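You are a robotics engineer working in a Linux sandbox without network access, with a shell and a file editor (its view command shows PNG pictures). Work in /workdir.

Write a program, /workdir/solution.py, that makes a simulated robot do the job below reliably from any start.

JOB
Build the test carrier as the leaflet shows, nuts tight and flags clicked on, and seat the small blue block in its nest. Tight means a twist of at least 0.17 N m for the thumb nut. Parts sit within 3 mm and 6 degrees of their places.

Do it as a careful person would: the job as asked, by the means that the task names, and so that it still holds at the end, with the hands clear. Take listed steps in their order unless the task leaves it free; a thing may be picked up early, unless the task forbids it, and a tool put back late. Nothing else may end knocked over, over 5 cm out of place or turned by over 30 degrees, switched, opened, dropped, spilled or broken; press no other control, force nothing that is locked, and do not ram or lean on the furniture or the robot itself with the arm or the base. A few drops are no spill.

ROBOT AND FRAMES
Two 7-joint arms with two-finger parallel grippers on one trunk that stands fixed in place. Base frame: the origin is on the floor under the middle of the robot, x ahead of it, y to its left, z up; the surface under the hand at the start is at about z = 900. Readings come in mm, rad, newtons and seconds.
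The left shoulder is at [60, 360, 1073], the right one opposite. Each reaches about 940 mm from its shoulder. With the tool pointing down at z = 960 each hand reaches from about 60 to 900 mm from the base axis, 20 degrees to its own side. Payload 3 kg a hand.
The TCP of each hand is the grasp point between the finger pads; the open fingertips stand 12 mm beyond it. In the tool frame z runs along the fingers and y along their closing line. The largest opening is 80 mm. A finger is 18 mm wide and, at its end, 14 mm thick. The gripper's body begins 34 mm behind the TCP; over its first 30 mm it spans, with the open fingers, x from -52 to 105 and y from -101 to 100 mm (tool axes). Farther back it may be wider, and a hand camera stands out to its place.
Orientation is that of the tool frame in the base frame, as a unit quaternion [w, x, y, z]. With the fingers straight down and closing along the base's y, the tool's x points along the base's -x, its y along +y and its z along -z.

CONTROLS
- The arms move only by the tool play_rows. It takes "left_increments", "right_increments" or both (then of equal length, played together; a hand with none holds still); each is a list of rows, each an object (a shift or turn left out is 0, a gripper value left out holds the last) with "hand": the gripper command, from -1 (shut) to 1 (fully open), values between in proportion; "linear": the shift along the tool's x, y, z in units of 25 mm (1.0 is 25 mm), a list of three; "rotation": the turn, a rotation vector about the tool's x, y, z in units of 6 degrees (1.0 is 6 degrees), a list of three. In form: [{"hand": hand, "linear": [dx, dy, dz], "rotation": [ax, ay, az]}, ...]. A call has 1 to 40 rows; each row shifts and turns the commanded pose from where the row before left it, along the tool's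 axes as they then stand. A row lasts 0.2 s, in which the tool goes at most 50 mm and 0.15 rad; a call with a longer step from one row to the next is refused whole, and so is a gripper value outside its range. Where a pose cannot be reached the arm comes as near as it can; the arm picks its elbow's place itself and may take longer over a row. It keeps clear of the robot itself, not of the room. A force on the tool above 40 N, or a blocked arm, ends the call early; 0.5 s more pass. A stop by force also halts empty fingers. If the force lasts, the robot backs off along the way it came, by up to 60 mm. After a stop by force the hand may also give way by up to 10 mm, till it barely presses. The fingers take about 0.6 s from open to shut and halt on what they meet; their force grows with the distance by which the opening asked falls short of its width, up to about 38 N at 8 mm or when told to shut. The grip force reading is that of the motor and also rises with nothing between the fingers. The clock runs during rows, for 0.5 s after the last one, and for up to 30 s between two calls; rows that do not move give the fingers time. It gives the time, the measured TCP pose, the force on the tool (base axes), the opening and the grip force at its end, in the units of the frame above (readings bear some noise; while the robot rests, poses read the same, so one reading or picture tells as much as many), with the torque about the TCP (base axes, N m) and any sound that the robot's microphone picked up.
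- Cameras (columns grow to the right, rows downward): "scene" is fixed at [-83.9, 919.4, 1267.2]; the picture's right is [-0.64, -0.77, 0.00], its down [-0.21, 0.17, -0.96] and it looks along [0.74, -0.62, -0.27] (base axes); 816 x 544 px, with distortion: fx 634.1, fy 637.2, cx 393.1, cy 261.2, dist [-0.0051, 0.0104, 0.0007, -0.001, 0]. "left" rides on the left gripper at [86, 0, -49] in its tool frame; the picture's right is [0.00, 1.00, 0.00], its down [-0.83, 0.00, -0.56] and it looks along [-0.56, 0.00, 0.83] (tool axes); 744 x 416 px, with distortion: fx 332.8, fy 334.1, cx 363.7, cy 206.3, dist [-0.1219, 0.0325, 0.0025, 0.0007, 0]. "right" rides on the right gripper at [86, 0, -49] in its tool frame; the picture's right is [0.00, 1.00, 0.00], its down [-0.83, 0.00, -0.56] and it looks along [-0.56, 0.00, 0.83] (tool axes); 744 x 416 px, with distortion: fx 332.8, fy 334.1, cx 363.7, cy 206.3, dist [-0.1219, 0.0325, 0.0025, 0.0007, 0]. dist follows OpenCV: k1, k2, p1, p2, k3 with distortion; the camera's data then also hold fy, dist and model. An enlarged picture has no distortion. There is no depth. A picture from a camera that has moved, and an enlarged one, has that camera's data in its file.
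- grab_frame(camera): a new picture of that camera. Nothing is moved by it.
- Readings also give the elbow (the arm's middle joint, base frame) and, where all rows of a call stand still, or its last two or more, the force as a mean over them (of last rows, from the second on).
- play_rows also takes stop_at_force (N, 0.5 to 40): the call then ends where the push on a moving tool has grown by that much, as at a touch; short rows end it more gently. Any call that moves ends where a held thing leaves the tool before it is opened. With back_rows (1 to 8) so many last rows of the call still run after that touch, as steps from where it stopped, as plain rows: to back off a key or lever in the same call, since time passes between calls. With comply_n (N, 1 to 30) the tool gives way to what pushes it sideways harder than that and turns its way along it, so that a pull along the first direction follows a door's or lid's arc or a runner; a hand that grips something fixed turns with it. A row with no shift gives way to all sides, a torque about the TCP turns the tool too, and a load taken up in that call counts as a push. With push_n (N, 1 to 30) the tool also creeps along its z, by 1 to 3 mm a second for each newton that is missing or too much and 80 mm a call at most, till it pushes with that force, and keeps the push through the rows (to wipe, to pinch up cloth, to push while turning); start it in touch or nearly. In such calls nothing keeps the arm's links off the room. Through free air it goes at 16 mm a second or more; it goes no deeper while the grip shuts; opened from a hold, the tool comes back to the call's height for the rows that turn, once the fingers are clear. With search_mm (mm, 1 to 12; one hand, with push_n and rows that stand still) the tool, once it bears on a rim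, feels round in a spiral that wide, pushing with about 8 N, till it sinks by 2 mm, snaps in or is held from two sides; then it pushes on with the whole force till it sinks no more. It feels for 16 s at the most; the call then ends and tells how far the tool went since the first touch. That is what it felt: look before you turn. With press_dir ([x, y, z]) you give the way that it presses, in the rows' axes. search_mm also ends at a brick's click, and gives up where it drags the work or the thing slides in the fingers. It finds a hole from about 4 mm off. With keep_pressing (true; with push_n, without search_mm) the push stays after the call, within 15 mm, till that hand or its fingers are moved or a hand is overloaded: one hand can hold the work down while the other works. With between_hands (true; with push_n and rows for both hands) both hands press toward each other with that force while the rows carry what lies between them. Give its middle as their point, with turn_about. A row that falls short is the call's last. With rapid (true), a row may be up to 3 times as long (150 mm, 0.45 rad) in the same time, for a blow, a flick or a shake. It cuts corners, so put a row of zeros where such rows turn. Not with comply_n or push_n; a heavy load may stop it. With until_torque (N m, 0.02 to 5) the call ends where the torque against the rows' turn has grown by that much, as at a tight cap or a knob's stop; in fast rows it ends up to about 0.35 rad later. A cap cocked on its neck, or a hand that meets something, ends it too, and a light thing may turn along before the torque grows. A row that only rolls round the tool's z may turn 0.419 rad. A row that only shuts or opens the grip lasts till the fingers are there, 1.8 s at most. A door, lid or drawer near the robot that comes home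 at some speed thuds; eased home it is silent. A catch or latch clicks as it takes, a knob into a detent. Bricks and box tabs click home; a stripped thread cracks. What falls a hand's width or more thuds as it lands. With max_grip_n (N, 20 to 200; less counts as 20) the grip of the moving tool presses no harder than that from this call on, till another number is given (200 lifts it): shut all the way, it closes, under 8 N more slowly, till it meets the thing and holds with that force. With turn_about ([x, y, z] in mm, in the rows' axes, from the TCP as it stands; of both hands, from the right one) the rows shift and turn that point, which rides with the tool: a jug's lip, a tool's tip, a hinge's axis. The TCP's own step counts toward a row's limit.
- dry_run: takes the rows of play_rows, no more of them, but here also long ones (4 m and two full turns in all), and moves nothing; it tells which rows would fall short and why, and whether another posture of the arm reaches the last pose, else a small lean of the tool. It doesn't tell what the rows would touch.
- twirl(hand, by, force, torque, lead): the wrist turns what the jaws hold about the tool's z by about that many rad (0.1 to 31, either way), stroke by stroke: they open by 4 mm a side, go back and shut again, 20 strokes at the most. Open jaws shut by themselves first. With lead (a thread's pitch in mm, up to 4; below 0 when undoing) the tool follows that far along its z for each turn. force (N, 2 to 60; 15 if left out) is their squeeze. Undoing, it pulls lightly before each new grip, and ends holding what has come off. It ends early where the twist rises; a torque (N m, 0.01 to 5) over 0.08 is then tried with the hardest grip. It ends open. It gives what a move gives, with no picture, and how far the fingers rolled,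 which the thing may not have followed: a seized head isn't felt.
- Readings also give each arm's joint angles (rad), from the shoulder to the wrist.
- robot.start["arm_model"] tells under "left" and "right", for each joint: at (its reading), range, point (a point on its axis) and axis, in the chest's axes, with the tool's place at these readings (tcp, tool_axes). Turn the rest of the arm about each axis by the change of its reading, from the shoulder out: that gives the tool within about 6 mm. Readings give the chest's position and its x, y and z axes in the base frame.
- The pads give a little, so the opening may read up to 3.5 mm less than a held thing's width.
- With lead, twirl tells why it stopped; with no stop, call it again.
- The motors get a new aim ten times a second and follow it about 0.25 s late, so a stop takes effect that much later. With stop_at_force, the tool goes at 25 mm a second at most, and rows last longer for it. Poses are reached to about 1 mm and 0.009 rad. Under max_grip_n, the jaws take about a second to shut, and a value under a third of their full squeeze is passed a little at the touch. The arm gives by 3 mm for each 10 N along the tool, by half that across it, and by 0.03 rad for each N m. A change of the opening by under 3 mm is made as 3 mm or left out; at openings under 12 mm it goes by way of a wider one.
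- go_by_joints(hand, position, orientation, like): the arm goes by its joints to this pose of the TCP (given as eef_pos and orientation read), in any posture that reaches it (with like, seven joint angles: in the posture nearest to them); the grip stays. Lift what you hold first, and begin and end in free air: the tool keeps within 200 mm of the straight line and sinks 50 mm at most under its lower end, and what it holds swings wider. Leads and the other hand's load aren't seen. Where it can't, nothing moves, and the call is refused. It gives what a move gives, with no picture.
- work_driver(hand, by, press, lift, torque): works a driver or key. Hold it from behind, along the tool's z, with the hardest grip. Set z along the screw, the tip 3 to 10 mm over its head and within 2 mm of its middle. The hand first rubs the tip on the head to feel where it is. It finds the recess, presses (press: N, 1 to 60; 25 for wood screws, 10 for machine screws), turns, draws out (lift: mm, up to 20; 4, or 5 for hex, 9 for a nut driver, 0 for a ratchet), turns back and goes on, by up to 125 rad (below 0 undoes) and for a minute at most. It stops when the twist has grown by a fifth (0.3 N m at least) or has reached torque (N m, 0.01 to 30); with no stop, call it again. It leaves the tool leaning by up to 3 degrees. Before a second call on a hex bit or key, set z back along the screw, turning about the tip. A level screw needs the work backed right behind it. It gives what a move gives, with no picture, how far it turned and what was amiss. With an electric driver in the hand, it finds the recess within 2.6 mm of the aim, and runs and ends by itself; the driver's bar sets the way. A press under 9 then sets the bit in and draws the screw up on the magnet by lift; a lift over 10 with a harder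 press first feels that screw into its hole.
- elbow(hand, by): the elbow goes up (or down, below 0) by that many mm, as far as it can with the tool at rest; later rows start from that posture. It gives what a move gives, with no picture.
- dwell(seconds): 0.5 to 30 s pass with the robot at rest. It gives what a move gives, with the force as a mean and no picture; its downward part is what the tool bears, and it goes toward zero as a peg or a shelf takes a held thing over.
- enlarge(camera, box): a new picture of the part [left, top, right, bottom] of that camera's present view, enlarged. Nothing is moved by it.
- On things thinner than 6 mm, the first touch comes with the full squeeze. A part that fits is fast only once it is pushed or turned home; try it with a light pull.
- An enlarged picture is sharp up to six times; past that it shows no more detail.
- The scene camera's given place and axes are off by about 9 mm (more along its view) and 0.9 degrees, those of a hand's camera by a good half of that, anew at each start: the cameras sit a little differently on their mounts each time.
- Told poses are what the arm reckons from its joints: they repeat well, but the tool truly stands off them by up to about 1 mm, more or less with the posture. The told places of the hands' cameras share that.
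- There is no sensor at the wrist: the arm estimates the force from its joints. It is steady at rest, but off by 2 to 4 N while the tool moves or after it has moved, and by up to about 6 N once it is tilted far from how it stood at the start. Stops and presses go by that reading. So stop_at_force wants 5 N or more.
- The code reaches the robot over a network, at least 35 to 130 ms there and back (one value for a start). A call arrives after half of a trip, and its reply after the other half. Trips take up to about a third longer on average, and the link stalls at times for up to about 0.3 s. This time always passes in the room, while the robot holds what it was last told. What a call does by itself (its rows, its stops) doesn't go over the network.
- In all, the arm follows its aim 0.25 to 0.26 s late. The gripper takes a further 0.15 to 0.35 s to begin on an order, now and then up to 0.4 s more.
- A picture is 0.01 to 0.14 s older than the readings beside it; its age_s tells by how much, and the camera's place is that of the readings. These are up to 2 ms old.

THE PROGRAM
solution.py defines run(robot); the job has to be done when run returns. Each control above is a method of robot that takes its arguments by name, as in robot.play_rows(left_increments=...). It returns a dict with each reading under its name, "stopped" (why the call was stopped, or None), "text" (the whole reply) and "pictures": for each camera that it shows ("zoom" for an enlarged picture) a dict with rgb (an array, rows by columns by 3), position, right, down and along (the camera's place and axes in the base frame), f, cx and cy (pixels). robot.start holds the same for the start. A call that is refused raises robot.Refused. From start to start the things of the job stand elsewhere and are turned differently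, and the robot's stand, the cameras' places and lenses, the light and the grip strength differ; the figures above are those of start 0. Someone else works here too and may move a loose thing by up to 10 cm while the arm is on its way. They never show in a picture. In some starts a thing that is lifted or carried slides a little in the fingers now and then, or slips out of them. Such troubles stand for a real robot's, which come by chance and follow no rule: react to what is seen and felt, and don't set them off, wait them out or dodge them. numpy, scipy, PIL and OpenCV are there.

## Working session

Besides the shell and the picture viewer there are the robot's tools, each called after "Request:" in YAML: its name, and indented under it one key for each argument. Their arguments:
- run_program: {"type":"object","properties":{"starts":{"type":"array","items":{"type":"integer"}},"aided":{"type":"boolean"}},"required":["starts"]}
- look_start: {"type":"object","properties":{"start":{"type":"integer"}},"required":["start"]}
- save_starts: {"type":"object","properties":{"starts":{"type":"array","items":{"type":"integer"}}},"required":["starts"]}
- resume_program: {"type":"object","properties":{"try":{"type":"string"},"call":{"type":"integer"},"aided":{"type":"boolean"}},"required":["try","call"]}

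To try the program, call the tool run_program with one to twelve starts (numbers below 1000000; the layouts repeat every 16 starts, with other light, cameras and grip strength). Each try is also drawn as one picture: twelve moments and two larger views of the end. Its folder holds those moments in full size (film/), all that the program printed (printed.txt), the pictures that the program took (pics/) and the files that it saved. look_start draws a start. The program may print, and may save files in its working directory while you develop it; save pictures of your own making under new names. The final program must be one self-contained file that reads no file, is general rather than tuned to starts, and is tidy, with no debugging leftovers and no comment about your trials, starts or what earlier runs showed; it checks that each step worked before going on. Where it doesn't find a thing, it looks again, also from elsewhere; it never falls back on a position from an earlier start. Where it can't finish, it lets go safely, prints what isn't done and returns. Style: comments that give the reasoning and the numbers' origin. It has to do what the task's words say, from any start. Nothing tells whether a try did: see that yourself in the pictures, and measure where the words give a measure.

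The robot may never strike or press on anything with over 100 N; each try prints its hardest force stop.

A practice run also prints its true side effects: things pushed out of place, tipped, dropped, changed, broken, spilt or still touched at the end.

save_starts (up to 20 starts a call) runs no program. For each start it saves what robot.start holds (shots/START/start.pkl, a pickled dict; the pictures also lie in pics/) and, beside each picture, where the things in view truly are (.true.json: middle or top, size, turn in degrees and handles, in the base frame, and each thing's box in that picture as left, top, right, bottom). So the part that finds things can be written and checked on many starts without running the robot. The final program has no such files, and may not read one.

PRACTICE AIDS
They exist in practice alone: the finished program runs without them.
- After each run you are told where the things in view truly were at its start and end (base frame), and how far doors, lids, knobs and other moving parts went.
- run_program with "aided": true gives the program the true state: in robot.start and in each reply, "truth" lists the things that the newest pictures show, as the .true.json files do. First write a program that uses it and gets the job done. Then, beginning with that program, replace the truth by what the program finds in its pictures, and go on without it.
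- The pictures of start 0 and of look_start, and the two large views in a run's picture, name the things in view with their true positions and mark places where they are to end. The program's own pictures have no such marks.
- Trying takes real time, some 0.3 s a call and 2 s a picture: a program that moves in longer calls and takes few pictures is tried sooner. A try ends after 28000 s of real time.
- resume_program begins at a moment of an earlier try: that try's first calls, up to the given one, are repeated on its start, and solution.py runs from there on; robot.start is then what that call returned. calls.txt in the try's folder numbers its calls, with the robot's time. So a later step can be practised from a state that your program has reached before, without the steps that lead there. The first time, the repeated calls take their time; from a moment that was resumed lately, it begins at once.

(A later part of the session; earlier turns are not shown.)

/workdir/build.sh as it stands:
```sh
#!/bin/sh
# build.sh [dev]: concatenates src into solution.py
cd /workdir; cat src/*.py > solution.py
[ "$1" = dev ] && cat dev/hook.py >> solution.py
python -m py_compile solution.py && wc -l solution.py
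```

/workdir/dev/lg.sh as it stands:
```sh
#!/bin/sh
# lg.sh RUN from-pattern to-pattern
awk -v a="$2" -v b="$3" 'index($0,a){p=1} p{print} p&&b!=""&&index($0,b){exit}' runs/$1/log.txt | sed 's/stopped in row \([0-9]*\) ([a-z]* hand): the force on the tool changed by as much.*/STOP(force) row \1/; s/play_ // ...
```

Request:
run_program:
  starts: [2,9,11,13]
  aided: true

```text
start 2: the program ran to its end; ended at 276 s after 150 calls; force stops 0; side effects: tc washer1 is still touched; picture: runs/018_start2/film.png
truly, at the start (base frame, mm): belt jig middle [534.0, 51.0, 935.0], turned -101.0 degrees; belt bracket middle [519.0, 207.0, 915.0], turned -5.0 degrees; carrier puck middle [538.0, -134.0, 912.0], turned -106.0 degrees; spacer middle [692.0, -91.0, 908.0], turned -170.0 degrees; washer middle [413.0, 127.0, 914.0], turned -91.0 degrees; spacer middle [644.0, 109.0, 908.0], turned 165.0 degrees; washer middle [412.0, 73.0, 914.0], turned -91.0 degrees; small block middle [757.0, -160.0, 922.0], turned -89.0 degrees; thumb nut middle [660.0, -198.0, 913.0], turned -75.0 degrees; sensor flag middle [445.0, -56.0, 913.0], turned -154.0 degrees; thumb nut middle [470.0, -241.0, 913.0], turned 55.0 degrees; sensor flag middle [528.0, -257.0, 913.0], turned 106.0 degrees; parts rest middle [519.0, 207.0, 906.0], turned -5.0 degrees; parts rest middle [412.0, 100.0, 906.0], turned -1.0 degrees; plastic cup middle [700.0, 220.0, 938.0], turned -90.0 degrees; plastic cup middle [710.0, 100.0, 938.0], turned -90.0 degrees
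truly, at the end (base frame, mm): belt jig middle [534.0, 51.0, 935.0], turned -101.0 degrees; belt bracket middle [534.0, 51.0, 926.0], turned 79.0 degrees; carrier puck middle [534.0, 51.0, 957.0], turned -101.0 degrees; spacer middle [527.0, 12.0, 937.0], turned -150.0 degrees; washer middle [413.0, 127.0, 914.0], turned -91.0 degrees; spacer middle [542.0, 90.0, 937.0], turned 169.0 degrees; washer middle [542.0, 91.0, 975.0], turned -117.0 degrees; small block middle [757.0, -160.0, 922.0], turned -89.0 degrees; thumb nut middle [660.0, -198.0, 913.0], turned -75.0 degrees; sensor flag middle [445.0, -56.0, 913.0], turned -154.0 degrees; thumb nut middle [470.0, -241.0, 913.0], turned 55.0 degrees; sensor flag middle [528.0, -257.0, 913.0], turned 106.0 degrees; parts rest middle [519.0, 207.0, 906.0], turned -5.0 degrees; parts rest middle [412.0, 100.0, 906.0], turned -1.0 degrees; plastic cup middle [710.0, 100.0, 938.0], turned -90.0 degrees; plastic cup middle [700.0, 220.0, 938.0], turned -90.0 degrees
truly, parts that move: sugar syrup pump slides from 0 (shut) to 13 (open) mm: -0 at the start, -0 to -0 on the way, -0 at the end; main switch turns from 0 (shut) to 90 (open) degrees: 0 at the start, 0 to 0 on the way, 0 at the end; first lane key slides from 0 (shut) to 5 (open) mm: -0 at the start, -0 to -0 on the way, -0 at the end
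Traceback (most recent call last):
  File "solution.py", line 1549, in run
    try: _run0(robot)
         ~~~~~^^^^^^^
  File "solution.py", line 1469, in run
    job.mount(seat)
    ~~~~~~~~~^^^^^^
  File "solution.py", line 1450, in mount
    self.place(part, seat)
    ~~~~~~~~~~^^^^^^^^^^^^
  File "solution.py", line 1525, in g
    r=f(self,*a,**k)
  File "solution.py", line 1380, in place
    if not self.thread_on(part, seat, seat.pose @ turn('z', yaw)):
           ~~~~~~~~~~~~~~^^^^^^^^^^^^^^^^^^^^^^^^^^^^^^^^^^^^^^^^
  File "solution.py", line 1348, in thread_on
    for catch in [seat.mouth] + [ledge] * (ledge > 4 and seat.base is self.jig):
                                ~~~~~~~~^~~~~~~~~~~~~~~~~~~~~~~~~~~~~~~~~~~~~~~
TypeError: can't multiply sequence by non-int of type 'numpy.bool'

start 9: the program ran to its end; ended at 287 s after 140 calls; force stops 0; side effects: tc washer1 is still touched; picture: runs/018_start9/film.png
truly, at the start (base frame, mm): belt jig middle [475.0, 48.0, 935.0], turned 87.0 degrees; belt bracket middle [526.0, 176.0, 915.0], turned -9.0 degrees; carrier puck middle [450.0, -112.0, 912.0], turned 1.0 degrees; spacer middle [618.0, -235.0, 908.0], turned -54.0 degrees; washer middle [368.0, 125.0, 914.0], turned -84.0 degrees; spacer middle [529.0, -222.0, 908.0], turned 70.0 degrees; washer middle [373.0, 72.0, 914.0], turned -84.0 degrees; small block middle [744.0, -105.0, 922.0], turned -88.0 degrees; thumb nut middle [526.0, -307.0, 913.0], turned -75.0 degrees; sensor flag middle [595.0, -28.0, 913.0], turned 24.0 degrees; thumb nut middle [394.0, -193.0, 913.0], turned -99.0 degrees; sensor flag middle [581.0, -178.0, 913.0], turned 133.0 degrees; spirit measure middle [660.0, 280.0, 944.0], turned -90.0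 degrees; plastic cup middle [650.0, 170.0, 938.0], turned -90.0 degrees; parts rest middle [526.0, 176.0, 906.0], turned -9.0 degrees; carrier leaflet middle [477.0, 461.0, 1033.0], turned -84.0 degrees
truly, at the end (base frame, mm): belt jig middle [475.0, 48.0, 935.0], turned 87.0 degrees; belt bracket middle [475.0, 48.0, 926.0], turned 87.0 degrees; carrier puck middle [475.0, 48.0, 957.0], turned 87.0 degrees; spacer middle [473.0, 8.0, 937.0], turned -24.0 degrees; washer middle [368.0, 125.0, 914.0], turned -84.0 degrees; spacer middle [478.0, 88.0, 937.0], turned 90.0 degrees; washer middle [477.0, 90.0, 974.0], turned -118.0 degrees; small block middle [744.0, -105.0, 922.0], turned -88.0 degrees; thumb nut middle [526.0, -307.0, 913.0], turned -75.0 degrees; sensor flag middle [595.0, -28.0, 913.0], turned 24.0 degrees; thumb nut middle [394.0, -193.0, 913.0], turned -99.0 degrees; sensor flag middle [581.0, -178.0, 913.0], turned 133.0 degrees; parts rest middle [526.0, 176.0, 906.0], turned -9.0 degrees; parts rest middle [370.0, 98.0, 906.0], turned 6.0 degrees; plastic cup middle [660.0, 50.0, 938.0], turned -90.0 degrees; plastic cup middle [650.0, 170.0, 938.0], turned -90.0 degrees
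truly, parts that move: sugar syrup pump slides from 0 (shut) to 13 (open) mm: -0 at the start, -0 to -0 on the way, -0 at the end; first lane key slides from 0 (shut) to 5 (open) mm: -0 at the start, -0 to -0 on the way, -0 at the end; main switch turns from 0 (shut) to 90 (open) degrees: 0 at the start, 0 to 0 on the way, 0 at the end
the bracket is not seen in its place
Traceback (most recent call last):
  File "solution.py", line 1549, in run
    try: _run0(robot)
         ~~~~~^^^^^^^
  File "solution.py", line 1469, in run
    job.mount(seat)
    ~~~~~~~~~^^^^^^
  File "solution.py", line 1450, in mount
    self.place(part, seat)
    ~~~~~~~~~~^^^^^^^^^^^^
  File "solution.py", line 1525, in g
    r=f(self,*a,**k)
  File "solution.py", line 1380, in place
    if not self.thread_on(part, seat, seat.pose @ turn('z', yaw)):
           ~~~~~~~~~~~~~~^^^^^^^^^^^^^^^^^^^^^^^^^^^^^^^^^^^^^^^^
  File "solution.py", line 1348, in thread_on
    for catch in [seat.mouth] + [ledge] * (ledge > 4 and seat.base is self.jig):
                                ~~~~~~~~^~~~~~~~~~~~~~~~~~~~~~~~~~~~~~~~~~~~~~~
TypeError: can't multiply sequence by non-int of type 'numpy.bool'

start 11: the program ran to its end; ended at 269 s after 139 calls; force stops 0; side effects: tc washer0 is still touched; picture: runs/018_start11/film.png
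truly, at the start (base frame, mm): belt jig middle [531.0, 176.0, 935.0], turned -91.0 degrees; belt bracket middle [579.0, 306.0, 915.0], turned -30.0 degrees; carrier puck middle [705.0, 51.0, 912.0], turned -64.0 degrees; spacer middle [425.0, 27.0, 908.0], turned 140.0 degrees; washer middle [433.0, 142.0, 914.0], turned -88.0 degrees; spacer middle [569.0, 3.0, 908.0], turned 10.0 degrees; washer middle [435.0, 88.0, 914.0], turned -88.0 degrees; small block middle [485.0, 4.0, 922.0], turned -96.0 degrees; thumb nut middle [702.0, -143.0, 913.0], turned -99.0 degrees; sensor flag middle [621.0, 146.0, 913.0], turned 51.0 degrees; thumb nut middle [604.0, -103.0, 913.0], turned 71.0 degrees; sensor flag middle [435.0, -113.0, 913.0], turned -54.0 degrees; carrier leaflet middle [524.0, 604.0, 1033.0], turned -84.0 degrees; parts rest middle [579.0, 306.0, 906.0], turned -30.0 degrees; parts rest middle [434.0, 115.0, 906.0], turned 2.0 degrees; plastic cup middle [700.0, 320.0, 938.0], turned -90.0 degrees
truly, at the end (base frame, mm): belt jig middle [531.0, 176.0, 935.0], turned -91.0 degrees; belt bracket middle [531.0, 176.0, 926.0], turned -91.0 degrees; carrier puck middle [531.0, 176.0, 957.0], turned -91.0 degrees; spacer middle [530.0, 136.0, 937.0], turned 156.0 degrees; washer middle [531.0, 215.0, 975.0], turned -74.0 degrees; spacer middle [532.0, 215.0, 937.0], turned 23.0 degrees; washer middle [435.0, 88.0, 914.0], turned -88.0 degrees; small block middle [485.0, 4.0, 922.0], turned -96.0 degrees; thumb nut middle [702.0, -143.0, 913.0], turned -99.0 degrees; sensor flag middle [621.0, 146.0, 913.0], turned 51.0 degrees; thumb nut middle [604.0, -103.0, 913.0], turned 71.0 degrees; sensor flag middle [435.0, -113.0, 913.0], turned -54.0 degrees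; parts rest middle [579.0, 306.0, 906.0], turned -30.0 degrees; parts rest middle [434.0, 115.0, 906.0], turned 2.0 degrees; plastic cup middle [710.0, 200.0, 938.0], turned -90.0 degrees; plastic cup middle [700.0, 320.0, 938.0], turned -90.0 degrees
truly, parts that move: sugar syrup pump slides from 0 (shut) to 13 (open) mm: -0 at the start, -0 to -0 on the way, -0 at the end; main switch turns from 0 (shut) to 90 (open) degrees: 0 at the start, 0 to 0 on the way, 0 at the end
Traceback (most recent call last):
  File "solution.py", line 1549, in run
    try: _run0(robot)
         ~~~~~^^^^^^^
  File "solution.py", line 1469, in run
    job.mount(seat)
    ~~~~~~~~~^^^^^^
  File "solution.py", line 1450, in mount
    self.place(part, seat)
    ~~~~~~~~~~^^^^^^^^^^^^
  File "solution.py", line 1525, in g
    r=f(self,*a,**k)
  File "solution.py", line 1380, in place
    if not self.thread_on(part, seat, seat.pose @ turn('z', yaw)):
           ~~~~~~~~~~~~~~^^^^^^^^^^^^^^^^^^^^^^^^^^^^^^^^^^^^^^^^
  File "solution.py", line 1348, in thread_on
    for catch in [seat.mouth] + [ledge] * (ledge > 4 and seat.base is self.jig):
                                ~~~~~~~~^~~~~~~~~~~~~~~~~~~~~~~~~~~~~~~~~~~~~~~
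TypeError: can't multiply sequence by non-int of type 'numpy.bool'

start 13: the program ran to its end; ended at 296 s after 145 calls; force stops 0; side effects: tc washer0 is still touched; picture: runs/018_start13/film.png
truly, at the start (base frame, mm): belt jig middle [551.0, 84.0, 935.0], turned 12.0 degrees; belt bracket middle [492.0, 197.0, 915.0], turned -14.0 degrees; carrier puck middle [506.0, -190.0, 912.0], turned 101.0 degrees; spacer middle [505.0, -37.0, 908.0], turned -165.0 degrees; washer middle [423.0, 76.0, 914.0], turned -103.0 degrees; spacer middle [709.0, -13.0, 908.0], turned 4.0 degrees; washer middle [412.0, 23.0, 914.0], turned -103.0 degrees; small block middle [802.0, 50.0, 922.0], turned 18.0 degrees; thumb nut middle [775.0, -248.0, 913.0], turned -105.0 degrees; sensor flag middle [763.0, -57.0, 913.0], turned -167.0 degrees; thumb nut middle [631.0, -128.0, 913.0], turned 0.0 degrees; sensor flag middle [408.0, -151.0, 913.0], turned -37.0 degrees; parts rest middle [492.0, 197.0, 906.0], turned -14.0 degrees; plastic cup middle [700.0, 220.0, 938.0], turned -90.0 degrees; plastic cup middle [710.0, 100.0, 938.0], turned -90.0 degrees; parts rest middle [418.0, 49.0, 906.0], turned -13.0 degrees
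truly, at the end (base frame, mm): belt jig middle [551.0, 85.0, 935.0], turned 12.0 degrees; belt bracket middle [552.0, 85.0, 926.0], turned 12.0 degrees; carrier puck middle [551.0, 85.0, 957.0], turned -168.0 degrees; spacer middle [590.0, 93.0, 937.0], turned -154.0 degrees; washer middle [589.0, 93.0, 975.0], turned -151.0 degrees; spacer middle [512.0, 77.0, 937.0], turned 18.0 degrees; washer middle [412.0, 23.0, 914.0], turned -103.0 degrees; small block middle [802.0, 50.0, 922.0], turned 18.0 degrees; thumb nut middle [775.0, -248.0, 913.0], turned -105.0 degrees; sensor flag middle [763.0, -57.0, 913.0], turned -167.0 degrees; thumb nut middle [631.0, -128.0, 913.0], turned 0.0 degrees; sensor flag middle [408.0, -151.0, 913.0], turned -37.0 degrees; plastic cup middle [710.0, 100.0, 938.0], turned -90.0 degrees; parts rest middle [492.0, 197.0, 906.0], turned -14.0 degrees; plastic cup middle [700.0, 220.0, 938.0], turned -90.0 degrees; parts rest middle [418.0, 49.0, 906.0], turned -13.0 degrees
truly, parts that move: sugar syrup pump slides from 0 (shut) to 13 (open) mm: -0 at the start, -0 to -0 on the way, -0 at the end; main switch turns from 0 (shut) to 90 (open) degrees: 0 at the start, 0 to 0 on the way, 0 at the end
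Traceback (most recent call last):
  File "solution.py", line 1549, in run
    try: _run0(robot)
         ~~~~~^^^^^^^
  File "solution.py", line 1469, in run
    job.mount(seat)
    ~~~~~~~~~^^^^^^
  File "solution.py", line 1450, in mount
    self.place(part, seat)
    ~~~~~~~~~~^^^^^^^^^^^^
  File "solution.py", line 1525, in g
    r=f(self,*a,**k)
  File "solution.py", line 1380, in place
    if not self.thread_on(part, seat, seat.pose @ turn('z', yaw)):
           ~~~~~~~~~~~~~~^^^^^^^^^^^^^^^^^^^^^^^^^^^^^^^^^^^^^^^^
  File "solution.py", line 1348, in thread_on
    for catch in [seat.mouth] + [ledge] * (ledge > 4 and seat.base is self.jig):
                                ~~~~~~~~^~~~~~~~~~~~~~~~~~~~~~~~~~~~~~~~~~~~~~~
TypeError: can't multiply sequence by non-int of type 'numpy.bool'
```

```bash
cd /workdir; sed -i 's/for catch in \[seat.mouth\] + \[ledge\] \* (ledge > 4 and seat.base is self.jig):/for catch in (seat.mouth, ledge) if part.shape in (BRACKET, SPACER, PUCK) else (seat.mouth,):/' src/70_job.py; W=170 dev/lg.sh 018_start9 "> pick bracket" "" | grep -v "fit v[0-9]* [0-9.]* \(cup\|spirit\|leaflet\|flag\|block\|thumb\)" | grep -v "^ #.* look" | head -170
```

```text
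> pick bracket [76 real, 15 cpu]
> choose_grasp bracket [76 real, 15 cpu]
 grasp right yaw 180 bends [-22. 0. 24. 0. 0. 0. 0.] room 6.0 cost 17.9
 #26 t58 l n21 hand80 [340.7 519.8 1251.3 15.2 0. 0.1] F [-0.9, -0.4, 0.6] w 80.0 (8s) 
 #27 t66 r n36 hand43 [507.7 177.3 1009.1 -103.9 23.8 0. ] F [2.2, 1.4, -0.9] w 43.0 (6s) 
 fit v10 0.99 jig [474.5 49. 900.1 86.7 0. 0. ] ERR [-0.5 1. 0.6] yaw -0.3 tt 0;
 fit v10 0.88 bracket [525. 176.5 913. 170.9 -0. 0. ] ERR [-1. 0.5 0.5] yaw -0.1 tt 0;
 #29 t67 r n3 hand43 [506.4 179.2 1009. -104.6 23.8 0. ] F [2.6, 1.3, -1.4] w 43.0 (1s) 
 #30 t71 r n15 stop10 [506.9 179. 937.6 -104.6 23.8 0. ] F [1.8, -0.3, 0.7] w 43.0 (2s) 
 fit v11 0.98 bracket [524.7 176.6 913. 171.2 -0. 0. ] ERR [-1.3 0.6 0.5] yaw 0.2 tt 0;
 #32 t72 r n3 [506.7 179.3 939.3 -104.2 24.2 -0.3] F [1.3, 0.1, 0.2] w 43.0 (1s) 
 #33 t74 r n4 stop10 [506.5 178.7 923.1 -104.2 24.2 -0.3] F [2.1, 1.6, 1.1] w 43.0 (1s) 
 #34 t76 r n1 hand0 [506.3 179.2 923.2 -104.2 24.2 -0.3] F [2.0, 1.8, 1.2] w 27.4 (1s) 
 #35 t78 r n11 [506.1 179.2 1009.6 -104.2 24.2 -0.3] F [1.2, 2.0, -1.6] w 27.4 (3s) 
 hold v12 1.00 moved [-0.31 0.02 -0.23 -0.02 0.44 0.16] [524.7 176.2 999.2 171.1 -0.6 0.3] ERR [-1.2 0.3 -0.3] yaw 0.1 tt 0
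> place bracket [104 real, 16 cpu]
 #37 t84 r n23 [474.1 30. 1009.9 -1.7 23.6 0. ] F [-0.6, 1.1, -0.8] w 27.4 (6s) 
 fit v13 1.00 jig [474.9 48.2 899.6 86.6 0. 0. ] ERR [-0.1 0.2 0.1] yaw -0.4 tt 0;
 hold v13 0.95 moved [-0.23 0.04 0.03 0.07 -0.93 0.09] [475.3 49.2 999.9 -93.6 0.9 0.1] ERR [-0.7 0.1 -0.6] yaw -0.6 tt 1
 #39 t86 r n5 [474.7 29.2 985.7 -0.9 24.4 0.3] F [0.2, 0.7, -0.5] w 27.4 (2s) 
 #40 t87 r n3 [473.9 30. 984.1 -1.6 24.3 0. ] F [-0.6, 0.4, -0.9] w 27.4 (1s) 
 #41 t88 r n1 stop12 [473.8 29.7 982.4 -1.6 24.3 0. ] F [0.2, 0.6, -1.1] w 27.4 (1s) 
> ease_past bracket [116 real, 16 cpu]
 #42 t93 r n24 [473.8 29.6 979.7 -1.8 24.4 -0.2] F [1.3, 0.7, -2.2] w 27.4 (6s) 
 #43 t98 r n24 [473.5 29.7 977.2 -1.6 24.3 0.1] F [1.3, 0.4, -2.2] w 27.4 (6s) 
 #44 t100 r n4 [473.3 29.6 975.7 -1.6 24.3 0.1] F [0.8, 0.9, -1.7] w 27.4 (2s) 
 hold v14 0.95 moved [0.04 -0.08 0.4 -0.13 0.04 0.36] [474.6 48.4 965.1 -93.9 0.1 0.1] ERR [-0.4 -0.6 -0.4] yaw -0.9 tt 1
 #46 t101 r n3 stop12 [474.1 29.6 964.5 -1. 24.4 0.1] F [0.2, 1.4, -1.5] w 27.4 (1s) 
> ease_past bracket [133 real, 16 cpu]
 #47 t107 r n24 [473.5 29.3 962.6 -1.2 24.7 0. ] F [0.8, 0.2, -1.6] w 27.4 (6s) 
 #48 t112 r n24 [473.8 29.5 959.9 -0.9 24.5 -0.1] F [1.4, 2.1, -0.5] w 27.4 (7s) 
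 #49 t114 r n4 [473.6 29.6 958.2 -1.2 24.5 -0.1] F [1.1, -0.2, 1.4] w 27.4 (1s) 
 hold v15 0.92 moved [-0.07 0.05 0.7 0.12 1.4 -0.29] [474.7 48.1 946.4 -93.2 -1.4 0.3] ERR [-0.4 -0.8 -2.1] yaw -0.2 tt 0
 #51 t114 r n1 stop10 [473.6 29.5 958.7 -1.1 24.5 -0.1] F [0.5, 1.7, 0.2] w 27.4 (1s) 
 #52 t116 r n1 hand37 [473.8 29.6 958.9 -1.2 24.5 -0.1] F [0.3, 2.0, 1.4] w 37.5 (1s) 
 #53 t118 r n6 [473.3 29.7 1011.4 -1.3 24.5 -0.1] F [2.0, -0.1, -0.4] w 37.5 (1s) 
> inspect bracket [153 real, 16 cpu]
 fit v16 0.99 jig [475. 48.4 899.8 86.6 0. 0. ] ERR [0. 0.4 0.3] yaw -0.4 tt 0; bracket [475. 48.5 923.7 -93.3 -0. -0. ] ERR [0. 0.5 0.2] yaw -0.3 tt 0;
 fit v16 1.00 bracket [475. 49. 921.7 -93.3 0.7 0.1] ERR [0. 1. -1.8] yaw -0.3 tt 0;
!!! the bracket is not seen in its place
> pick spacer [154 real, 16 cpu]
> choose_grasp spacer [154 real, 16 cpu]
 grasp right yaw 60 bends [0 0 0 0 0 0 0] room 18.0 cost 0.0
 #55 t120 r n9 hand33 [529. -221.6 1019.6 -1.2 -0.3 -0. ] F [1.9, -0.1, 1.5] w 32.5 (2s) 
 fit v17 0.89 puck [451.1 -111.7 900. 0.6 -0. -0. ] ERR [1.1 0.3 -0. ] yaw -0.4 tt 0;
 fit v17 0.90 spacer [616.8 -234.6 900. 0. 0. 0. ] ERR [-1.2 0.4 -0. ] yaw -0.0 tt 0;
 fit v17 0.97 spacer [528.9 -221.2 900. -0. -0. -0. ] ERR [-0.1 0.8 0. ] yaw -0.0 tt 0;
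 #57 t122 r n3 hand33 [529. -221.5 1019.5 -1.2 -0.3 -0. ] F [1.8, 0.0, 1.6] w 32.5 (1s) 
 #58 t126 r n17 stop10 [529.6 -221. 935.5 -1.2 -0.3 -0. ] F [0.5, -0.8, 0.9] w 32.5 (3s) 
 fit v18 0.99 spacer [528.6 -221.6 900. 0. 0. -0. ] ERR [-0.4 0.4 0. ] yaw -0.0 tt 0;
 #60 t127 r n3 [528.7 -221.7 935.6 -1.7 0.3 0.3] F [0.6, -1.0, 0.4] w 32.5 (1s) 
 #61 t128 r n4 stop10 [528.1 -221.9 919.8 -1.7 0.2 0.3] F [2.7, 0.6, -0.8] w 32.5 (1s) 
 #62 t130 r n1 hand0 [528. -221.9 919.9 -1.7 0.2 0.3] F [2.8, 0.5, -0.8] w 16.9 (1s) 
 #63 t133 r n12 [528.4 -221.3 1019.9 -1.8 0.2 0.3] F [-0.1, 2.0, 0.7] w 16.9 (3s) 
 hold v19 1.00 moved [-0.09 -0. -0.08 0.16 0.73 0. ] [528.3 -221.4 1000. -0.3 0.6 -0.8] ERR [-0.6 -0.3 -0. ] yaw -0.0 tt 0
> place spacer [170 real, 17 cpu]
 #65 t136 r n10 [477.7 88.7 1018.9 -5.4 -0.7 -0.3] F [1.2, -0.6, 1.0] w 16.9 (3s) 
 fit v20 0.99 jig [474.9 49.3 899.3 86.6 0. 0. ] ERR [-0.1 1.3 -0.2] yaw -0.4 tt 0; bracket [475. 49.2 923. -93.2 -0. -0. ] ERR [-0. 1.2 -0.5] yaw -0.2 tt 0;
 hold v20 0.98 moved [0.16 0. -0.12 0.01 -0.41 -0. ] [477.8 88.8 999.1 26.7 -0.6 0.1] ERR [-0.2 -0.3 0.1] yaw -0.0 tt 1
 #67 t137 r n5 [477.3 89.6 994.8 -5.5 -0.3 0.2] F [2.1, 0.1, 1.2] w 16.9 (2s) 
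 #68 t139 r n3 [477.6 88.7 992.1 -5.5 -0.3 0.2] F [1.6, 0.3, 0.5] w 16.9 (1s) 
 #69 t140 r n5 stop6 [477.4 88.5 985.8 -5.5 -0.3 0.3] F [1.3, 0.4, 0.6] w 16.9 (2s) 
 #70 t142 r n4 stop12 [477.4 88.5 973.5 -5.5 -0.2 0.3] F [-0.9, -2.2, 1.3] w 16.9 (2s) 
> ease_past spacer [182 real, 17 cpu]
 #71 t147 r n24 [477.3 88.5 970.5 -5.4 -0.3 0. ] F [1.8, 2.1, 0.8] w 16.6 (9s) 
 #72 t152 r n24 [477.6 88.9 967.6 -5.3 -0.2 0.1] F [1.1, 1.3, 0.2] w 16.6 (10s) 
 #73 t154 r n7 stop10 [477.7 88.8 950.6 -5.1 -0.2 0.1] F [-3.2, -1.0, 1.7] w 16.6 (4s) 
 #74 t156 r n1 hand27 [477.7 88.8 950.3 -5.3 -0.3 0. ] F [1.0, 1.5, -0.1] w 26.6 (1s) 
 #75 t158 r n7 [478. 89.4 1019.6 -5.2 -0.3 0. ] F [1.9, 0.7, 0.4] w 26.6 (2s) 
> inspect spacer [208 real, 17 cpu]
 fit v21 1.00 jig [474.7 49.2 899.3 86.7 0. 0. ] ERR [-0.3 1.2 -0.2] yaw -0.3 tt 0; bracket [474.7 49.1 923. -93.3 -0. -0. ] ERR [-0.3 1.1 -0.5] yaw -0.3 tt 0;
 fit v21 0.97 spacer [477.4 88.9 927.5 26.7 0.2 -0.2] ERR [-0.6 0.9 -1.5] yaw 0.0 tt 0;
> pick spacer [210 real, 17 cpu]
> choose_grasp spacer [210 real, 17 cpu]
 grasp right yaw 60 bends [0 0 0 0 0 0 0] room 18.0 cost 0.1
 #77 t161 r n11 hand33 [615. -235.7 1020. 2.3 -0. 0. ] F [1.2, 1.9, 1.4] w 32.5 (2s) 
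 fit v22 0.97 spacer [617.4 -234.7 900. 0. 0. -0. ] ERR [-0.6 0.3 -0. ] yaw -0.0 tt 0;
 #79 t162 r n3 hand33 [615. -235.5 1020. 2.3 -0. 0. ] F [1.1, 1.8, 1.5] w 32.5 (1s) 
 #80 t167 r n18 stop10 [615.3 -235.2 935.8 2.2 -0. 0. ] F [2.4, 1.7, 0.9] w 32.5 (3s) 
 fit v23 0.97 spacer [616.8 -235.1 900. 0. 0. -0. ] ERR [-1.2 -0.1 -0. ] yaw 0.0 tt 0;
 #82 t168 r n3 [616.7 -235.8 936. 2.3 -0. 0. ] F [2.3, 1.8, 0.3] w 32.5 (1s) 
 #83 t170 r n4 stop10 [616.8 -235.6 920.6 2.3 -0. 0. ] F [1.9, 0.5, 1.2] w 32.5 (1s) 
 #84 t171 r n1 hand0 [616.8 -235.6 920.6 2.3 -0. 0. ] F [1.9, 0.7, 1.4] w 16.6 (1s) 
 #85 t174 r n12 [616.7 -235.4 1021. 2.3 -0. 0. ] F [-1.0, 1.2, 0.6] w 16.6 (5s) 
 hold v24 0.91 moved [-0.25 0.09 0.42 0.27 0.72 0. ] [616.7 -235.3 1000.6 -0.1 0.1 -0.8] ERR [-0.3 -0.2 0.6] yaw 0.0 tt 0
> place spacer [227 real, 17 cpu]
 #87 t176 r n10 [472.9 9.2 1019.9 -0.4 -0.9 0.3] F [1.7, 1.5, -1.4] w 16.6 (4s) 
 fit v25 1.00 jig [475. 48.9 899.6 86.6 0. 0. ] ERR [-0. 0.9 0.1] yaw -0.4 tt 0; bracket [474.9 48.9 923.2 -93.3 -0. -0. ] ERR [-0.1 0.9 -0.3] yaw -0.3 tt 0;
 hold v25 0.91 moved [-0.04 -0.04 -0.04 -0.01 0.17 0. ] [472.8 9.6 999.5 26.4 0. -0. ] ERR [-0.2 -0.4 0.5] yaw -0.0 tt 1
 #89 t178 r n5 [473.4 9.3 995.4 -0.3 -0.9 0.3] F [0.1, 0.2, 0.2] w 16.6 (2s) 
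 #90 t180 r n3 [472.8 7.8 993.5 -0.3 -0.9 0.3] F [0.1, 0.3, -0.2] w 16.6 (2s) 
 #91 t181 r n5 stop6 [472.6 7.8 987.3 -0.3 -0.9 0.3] F [0.2, 0.1, 0.4] w 16.6 (2s) 
 #92 t183 r n4 stop12 [472.6 8.1 974.5 0.2 -0.9 0.3] F [0.8, -0.3, -0.3] w 16.6 (2s) 
> ease_past spacer [241 real, 17 cpu]
 #93 t188 r n24 [472.3 8.1 972.1 -0.2 -0.6 0.2] F [1.7, 0.5, -0.5] w 16.6 (10s) 
 #94 t193 r n24 [472.7 8.2 969.2 -0.2 -0.8 0. ] F [1.0, -1.2, 1.5] w 16.6 (10s) 
 #95 t196 r n7 stop10 [472.4 7.8 950.3 -0.2 -0.8 0. ] F [2.9, -1.4, 2.0] w 16.6 (4s) 
 #96 t196 r n1 hand27 [472.1 8.9 950. -0.3 -0.8 0. ] F [2.4, 1.6, 0.8] w 26.6 (2s) 
 #97 t198 r n7 [472.2 8.8 1020.5 -0.3 -0.8 0. ] F [0.0, 0.9, -1.9] w 26.6 (2s) 
> inspect spacer [267 real, 17 cpu]
 fit v26 1.00 jig [475.2 48.8 899.7 86.6 0. 0. ] ERR [0.2 0.8 0.2] yaw -0.4 tt 0; bracket [475.1 48.8 923.3 -93.3 -0. -0. ] ERR [0.1 0.8 -0.2] yaw -0.3 tt 0;
 fit v26 0.98 spacer [472.8 8.9 927.9 26.6 0.1 -0.4] ERR [-0.3 0.9 -1.1] yaw -0.0 tt 0;
> pick puck [270 real, 17 cpu]
> choose_grasp puck [270 real, 17 cpu]
 grasp right yaw 0 bends [-17. 0. 0. 0. 0. 0. 0.] room 12.0 cost 5.0
 #99 t202 r n15 hand70 [434.4 -111.7 1025.4 -77.6 0.1 0.2] F [1.2, 1.2, 0.7] w 69.5 (2s) 
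 fit v27 1.00 jig [475.7 48. 899.7 86.6 0. -0. ] ERR [0.7 -0. 0.2] yaw -0.4 tt 0;
 fit v27 0.83 puck [450. -111.5 900. 0.4 -0. -0. ] ERR [0. 0.5 -0. ] yaw -0.6 tt 0;
 #101 t204 r n3 hand70 [433. -111.2 1025.2 -78.4 0.1 0.2] F [1.7, 1.9, 0.6] w 69.5 (1s) 
 #102 t208 r n18 stop10 [433.1 -111.8 941.5 -78.3 0.1 0.2] F [-0.5, 0.0, 2.0] w 69.5 (3s) 
 fit v28 0.76 puck [448.9 -111.7 900. 0.1 0. -0. ] ERR [-1.1 0.3 -0. ] yaw -0.9 tt 0;
 #104 t209 r n3 [431.9 -111.1 940.5 -78.5 0.1 0.2] F [-0.1, 0.1, 2.2] w 69.5 (1s) 
 #105 t211 r n4 stop10 [431.9 -110.9 925.3 -78.5 -0.1 -0.3] F [-1.5, -0.1, 1.7] w 69.5 (2s) 
 #106 t212 r n1 hand0 [431.7 -110.9 925. -78.5 -0.1 -0.3] F [-1.7, -0.1, 1.7] w 54.6 (2s) 
 #107 t216 r n12 [431.6 -110.6 1025.3 -78.5 -0.1 -0.3] F [1.6, 1.7, -1.1] w 54.6 (5s) 
 hold v29 0.83 moved [-0.89 0.03 0.48 -0.27 0.05 0.13] [449.5 -110.6 999.8 0.2 -0.1 -0.1] ERR [-0.5 0.4 -0.2] yaw -0.8 tt 0
> place puck [291 real, 17 cpu]
 #109 t219 r n15 [474.8 30.6 1025.6 -1.8 -0.3 0. ] F [1.0, -0.2, -1.1] w 54.6 (6s) 
 fit v30 0.97 jig [475.1 49.1 899.5 86.6 0. -0. ] ERR [0.1 1.1 0. ] yaw -0.4 tt 0; bracket [475.1 49.4 923.1 -93.5 -0. 0. ] ERR [0.1 1.4 -0.4] yaw -0.5 tt 0;
 hold v30 0.81 moved [-0.31 0.02 0.18 -0.02 -0.16 -0.04] [475.8 49. 1000.1 86.3 -0.4 0.3] ERR [-0.1 0.9 -0.9] yaw -0.7 tt 0
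 #111 t221 r n5 [474.8 30.8 1001.1 -1.9 -0.3 0. ] F [0.3, 1.1, -1.8] w 54.6 (3s) 
 #112 t222 r n3 [473.6 30.8 998.6 -1.5 0.2 -0.2] F [1.2, -0.3, -1.5] w 54.6 (3s) 
 #113 t223 r n1 stop12 [473.5 30.9 996.9 -1.5 0.2 -0.2] F [1.3, -0.4, -1.3] w 54.6 (1s) 
> ease_past puck [305 real, 18 cpu]
 #114 t229 r n24 [474.2 30.7 994.6 -1.3 0.6 -0.2] F [2.5, 0.5, -0.4] w 54.6 (9s) 
 #115 t234 r n24 [473.3 30.5 991.7 -1.6 0.3 -0.2] F [2.4, 1.8, -1.4] w 54.6 (10s) 
 #116 t236 r n4 [473.2 30.5 989.8 -1.5 0.3 -0.2] F [2.2, 1.7, -1.5] w 54.6 (4s) 
 hold v31 0.83 moved [-0.09 -0.01 0.04 -0.02 -0.03 0.02] [474.1 48.7 964. 86.8 0.2 0.1] ERR [-0.8 0.7 -1. ] yaw -0.2 tt 0
 #118 t237 r n3 stop12 [473.4 30.7 978.9 -1.5 0.3 -0.2] F [1.9, 0.5, -1.4] w 54.6 (2s) 
> ease_past puck [331 real, 18 cpu]
 #119 t242 r n24 [474. 31. 976. -1.7 0.7 -0.4] F [0.9, -0.3, -1.2] w 54.6 (10s) 
 #120 t248 r n24 [473.4 30.7 973.7 -1.6 0.6 -0.4] F [1.3, 1.3, -1.7] w 54.6 (9s) 
 #121 t249 r n4 [473.5 30.6 971.7 -1.6 0.5 -0.3] F [1.6, 1.7, -0.8] w 54.6 (3s) 
 hold v32 0.88 moved [0.07 0.01 -0.04 0.06 0.04 0.04] [474.6 48.6 945.9 86.6 0.4 -0.1] ERR [-0.4 0.7 -0.1] yaw -0.4 tt 1
 #123 t250 r n1 stop10 [473.5 30.6 971.4 -1.6 0.5 -0.3] F [1.5, 1.7, -0.8] w 54.6 (1s) 
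 #124 t252 r n1 hand64 [473.5 30.6 971.4 -1.6 0.5 -0.3] F [1.5, 1.6, 0.2] w 63.6 (2s) 
 #125 t254 r n6 [473.5 31.3 1025.7 -1.7 0.5 -0.3] F [0.5, -0.6, -0.9] w 63.6 (1s) 
> inspect puck [360 real, 18 cpu]
 fit v33 0.91 jig [474.7 48.7 899.3 86.8 -0. -0. ] ERR [-0.3 0.7 -0.2] yaw -0.2 tt 0; bracket [474.7 49. 922.9 -93.2 -0. 0. ] ERR [-0.3 1. -0.6] yaw -0.2 tt 0; puck [474.
 fit v33 0.96 puck [474.6 49. 944.3 86.6 -1.1 0. ] ERR [-0.5 0.8 -0.7] yaw -0.4 tt 0;
> pick washer [361 real, 18 cpu]
> choose_grasp washer [361 real, 18 cpu]
 grasp right yaw 120 bends [0. 0. 0. 0. 0. 0. 0.] room -0.1 cost 18.7
 #127 t270 r n7 hand33 [373.4 70.7 1008.3 21.3 0.1 -0.2] F [1.5, 0.8, 0.7] w 32.5 (9s) 
 fit v34 0.00 jig [474.7 48.7 899.3 86.8 -0. -0. ] ERR [-0.3 0.7 -0.2] yaw -0.2 tt 0;
 fit v34 0.79 washer [367.2 125.5 913. 0. 0. -0. ] ERR [-0.8 0.5 0.5] yaw 0.0 tt 0;
 fit v34 0.88 washer [372.5 72. 913. 0. 0. -0. ] ERR [-0.5 -0. 0.5] yaw 0.0 tt 0;
 #129 t271 r n3 hand33 [372.3 71.3 1008.3 21. 0.2 -0.1] F [1.1, 0.5, 0.7] w 32.5 (1s) 
 #130 t275 r n15 stop10 [372.6 71.8 936.9 21. 0.3 -0.2] F [2.2, 0.5, -0.2] w 32.5 (3s) 
 fit v35 1.00 washer [373.4 71.1 913. 0. -0. -0. ] ERR [0.4 -0.9 0.5] yaw 0.0 tt 0;
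 #132 t277 r n3 [373.1 70.9 938.2 21.2 -0.3 0.2] F [2.7, 1.3, -1.3] w 32.5 (1s) 
 #133 t278 r n4 stop10 [373.4 70.6 922.7 21.2 -0.3 0.3] F [2.1, -0.6, 0.3] w 32.5 (1s) 
 #134 t279 r n1 hand0 [373.4 71. 922.6 21.2 -0.3 0.3] F [2.3, -0.9, 0.3] w 16.6 (1s) 
 #135 t282 r n11 [372.8 70.4 1010.2 21.2 -0.3 0.3] F [1.0, 0.9, -1.0] w 16.6 (3s) 
 hold v36 0.96 moved [0.23 0.07 0.41 0.19 1.05 0. ] [372.8 70.2 1000.8 0.2 -0.2 -0.7] ERR [-0.2 -0.8 0.3] yaw 0.0 tt 1
> place washer [399 real, 32 cpu]
 #137 t284 r n7 [477.5 88.7 1009. -5.1 -1. -0.1] F [0.0, 0.6, -0.2] w 16.6 (2s) 
 fit v37 0.80 jig [474.2 48.8 899.2 86.8 -0. -0. ] ERR [-0.8 0.8 -0.3] yaw -0.2 tt 0; bracket [474.2 49.1 922.7 -93.2 -0. 0. ] ERR [-0.8 1.1 -0.8] yaw -0.2 tt 0; puck [47
 hold v37 1.00 moved [0.02 -0.02 0.02 0.15 -0.16 -0. ] [477.5 88.6 999.6 -33.1 -0.4 0.3] ERR [-0.5 -0.4 0.1] yaw 0.0 tt 1
 #139 t286 r n5 [476.6 88.8 984.9 -5.2 -1. -0.1] F [1.3, 0.5, -0.8] w 16.6 (2s) 
 #140 t287 r n3 [476.5 89. 981.8 -5.2 -0.8 0.3] F [0.6, 1.4, -1.3] w 16.6 (2s) 
!!! Traceback (most recent call last):
 File "solution.py", line 1549, in run
 try: _run0(robot)
 ~~~~~^^^^^^^
 File "solution.py", line 1469, in run
 job.mount(seat)
 ~~~~~~~~~^^^^^^
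 File "solution.py", line 1450, in mount
 self.place(part, seat)
```

```bash
cd /workdir; ./build.sh dev
```

```text
1551 solution.py
```

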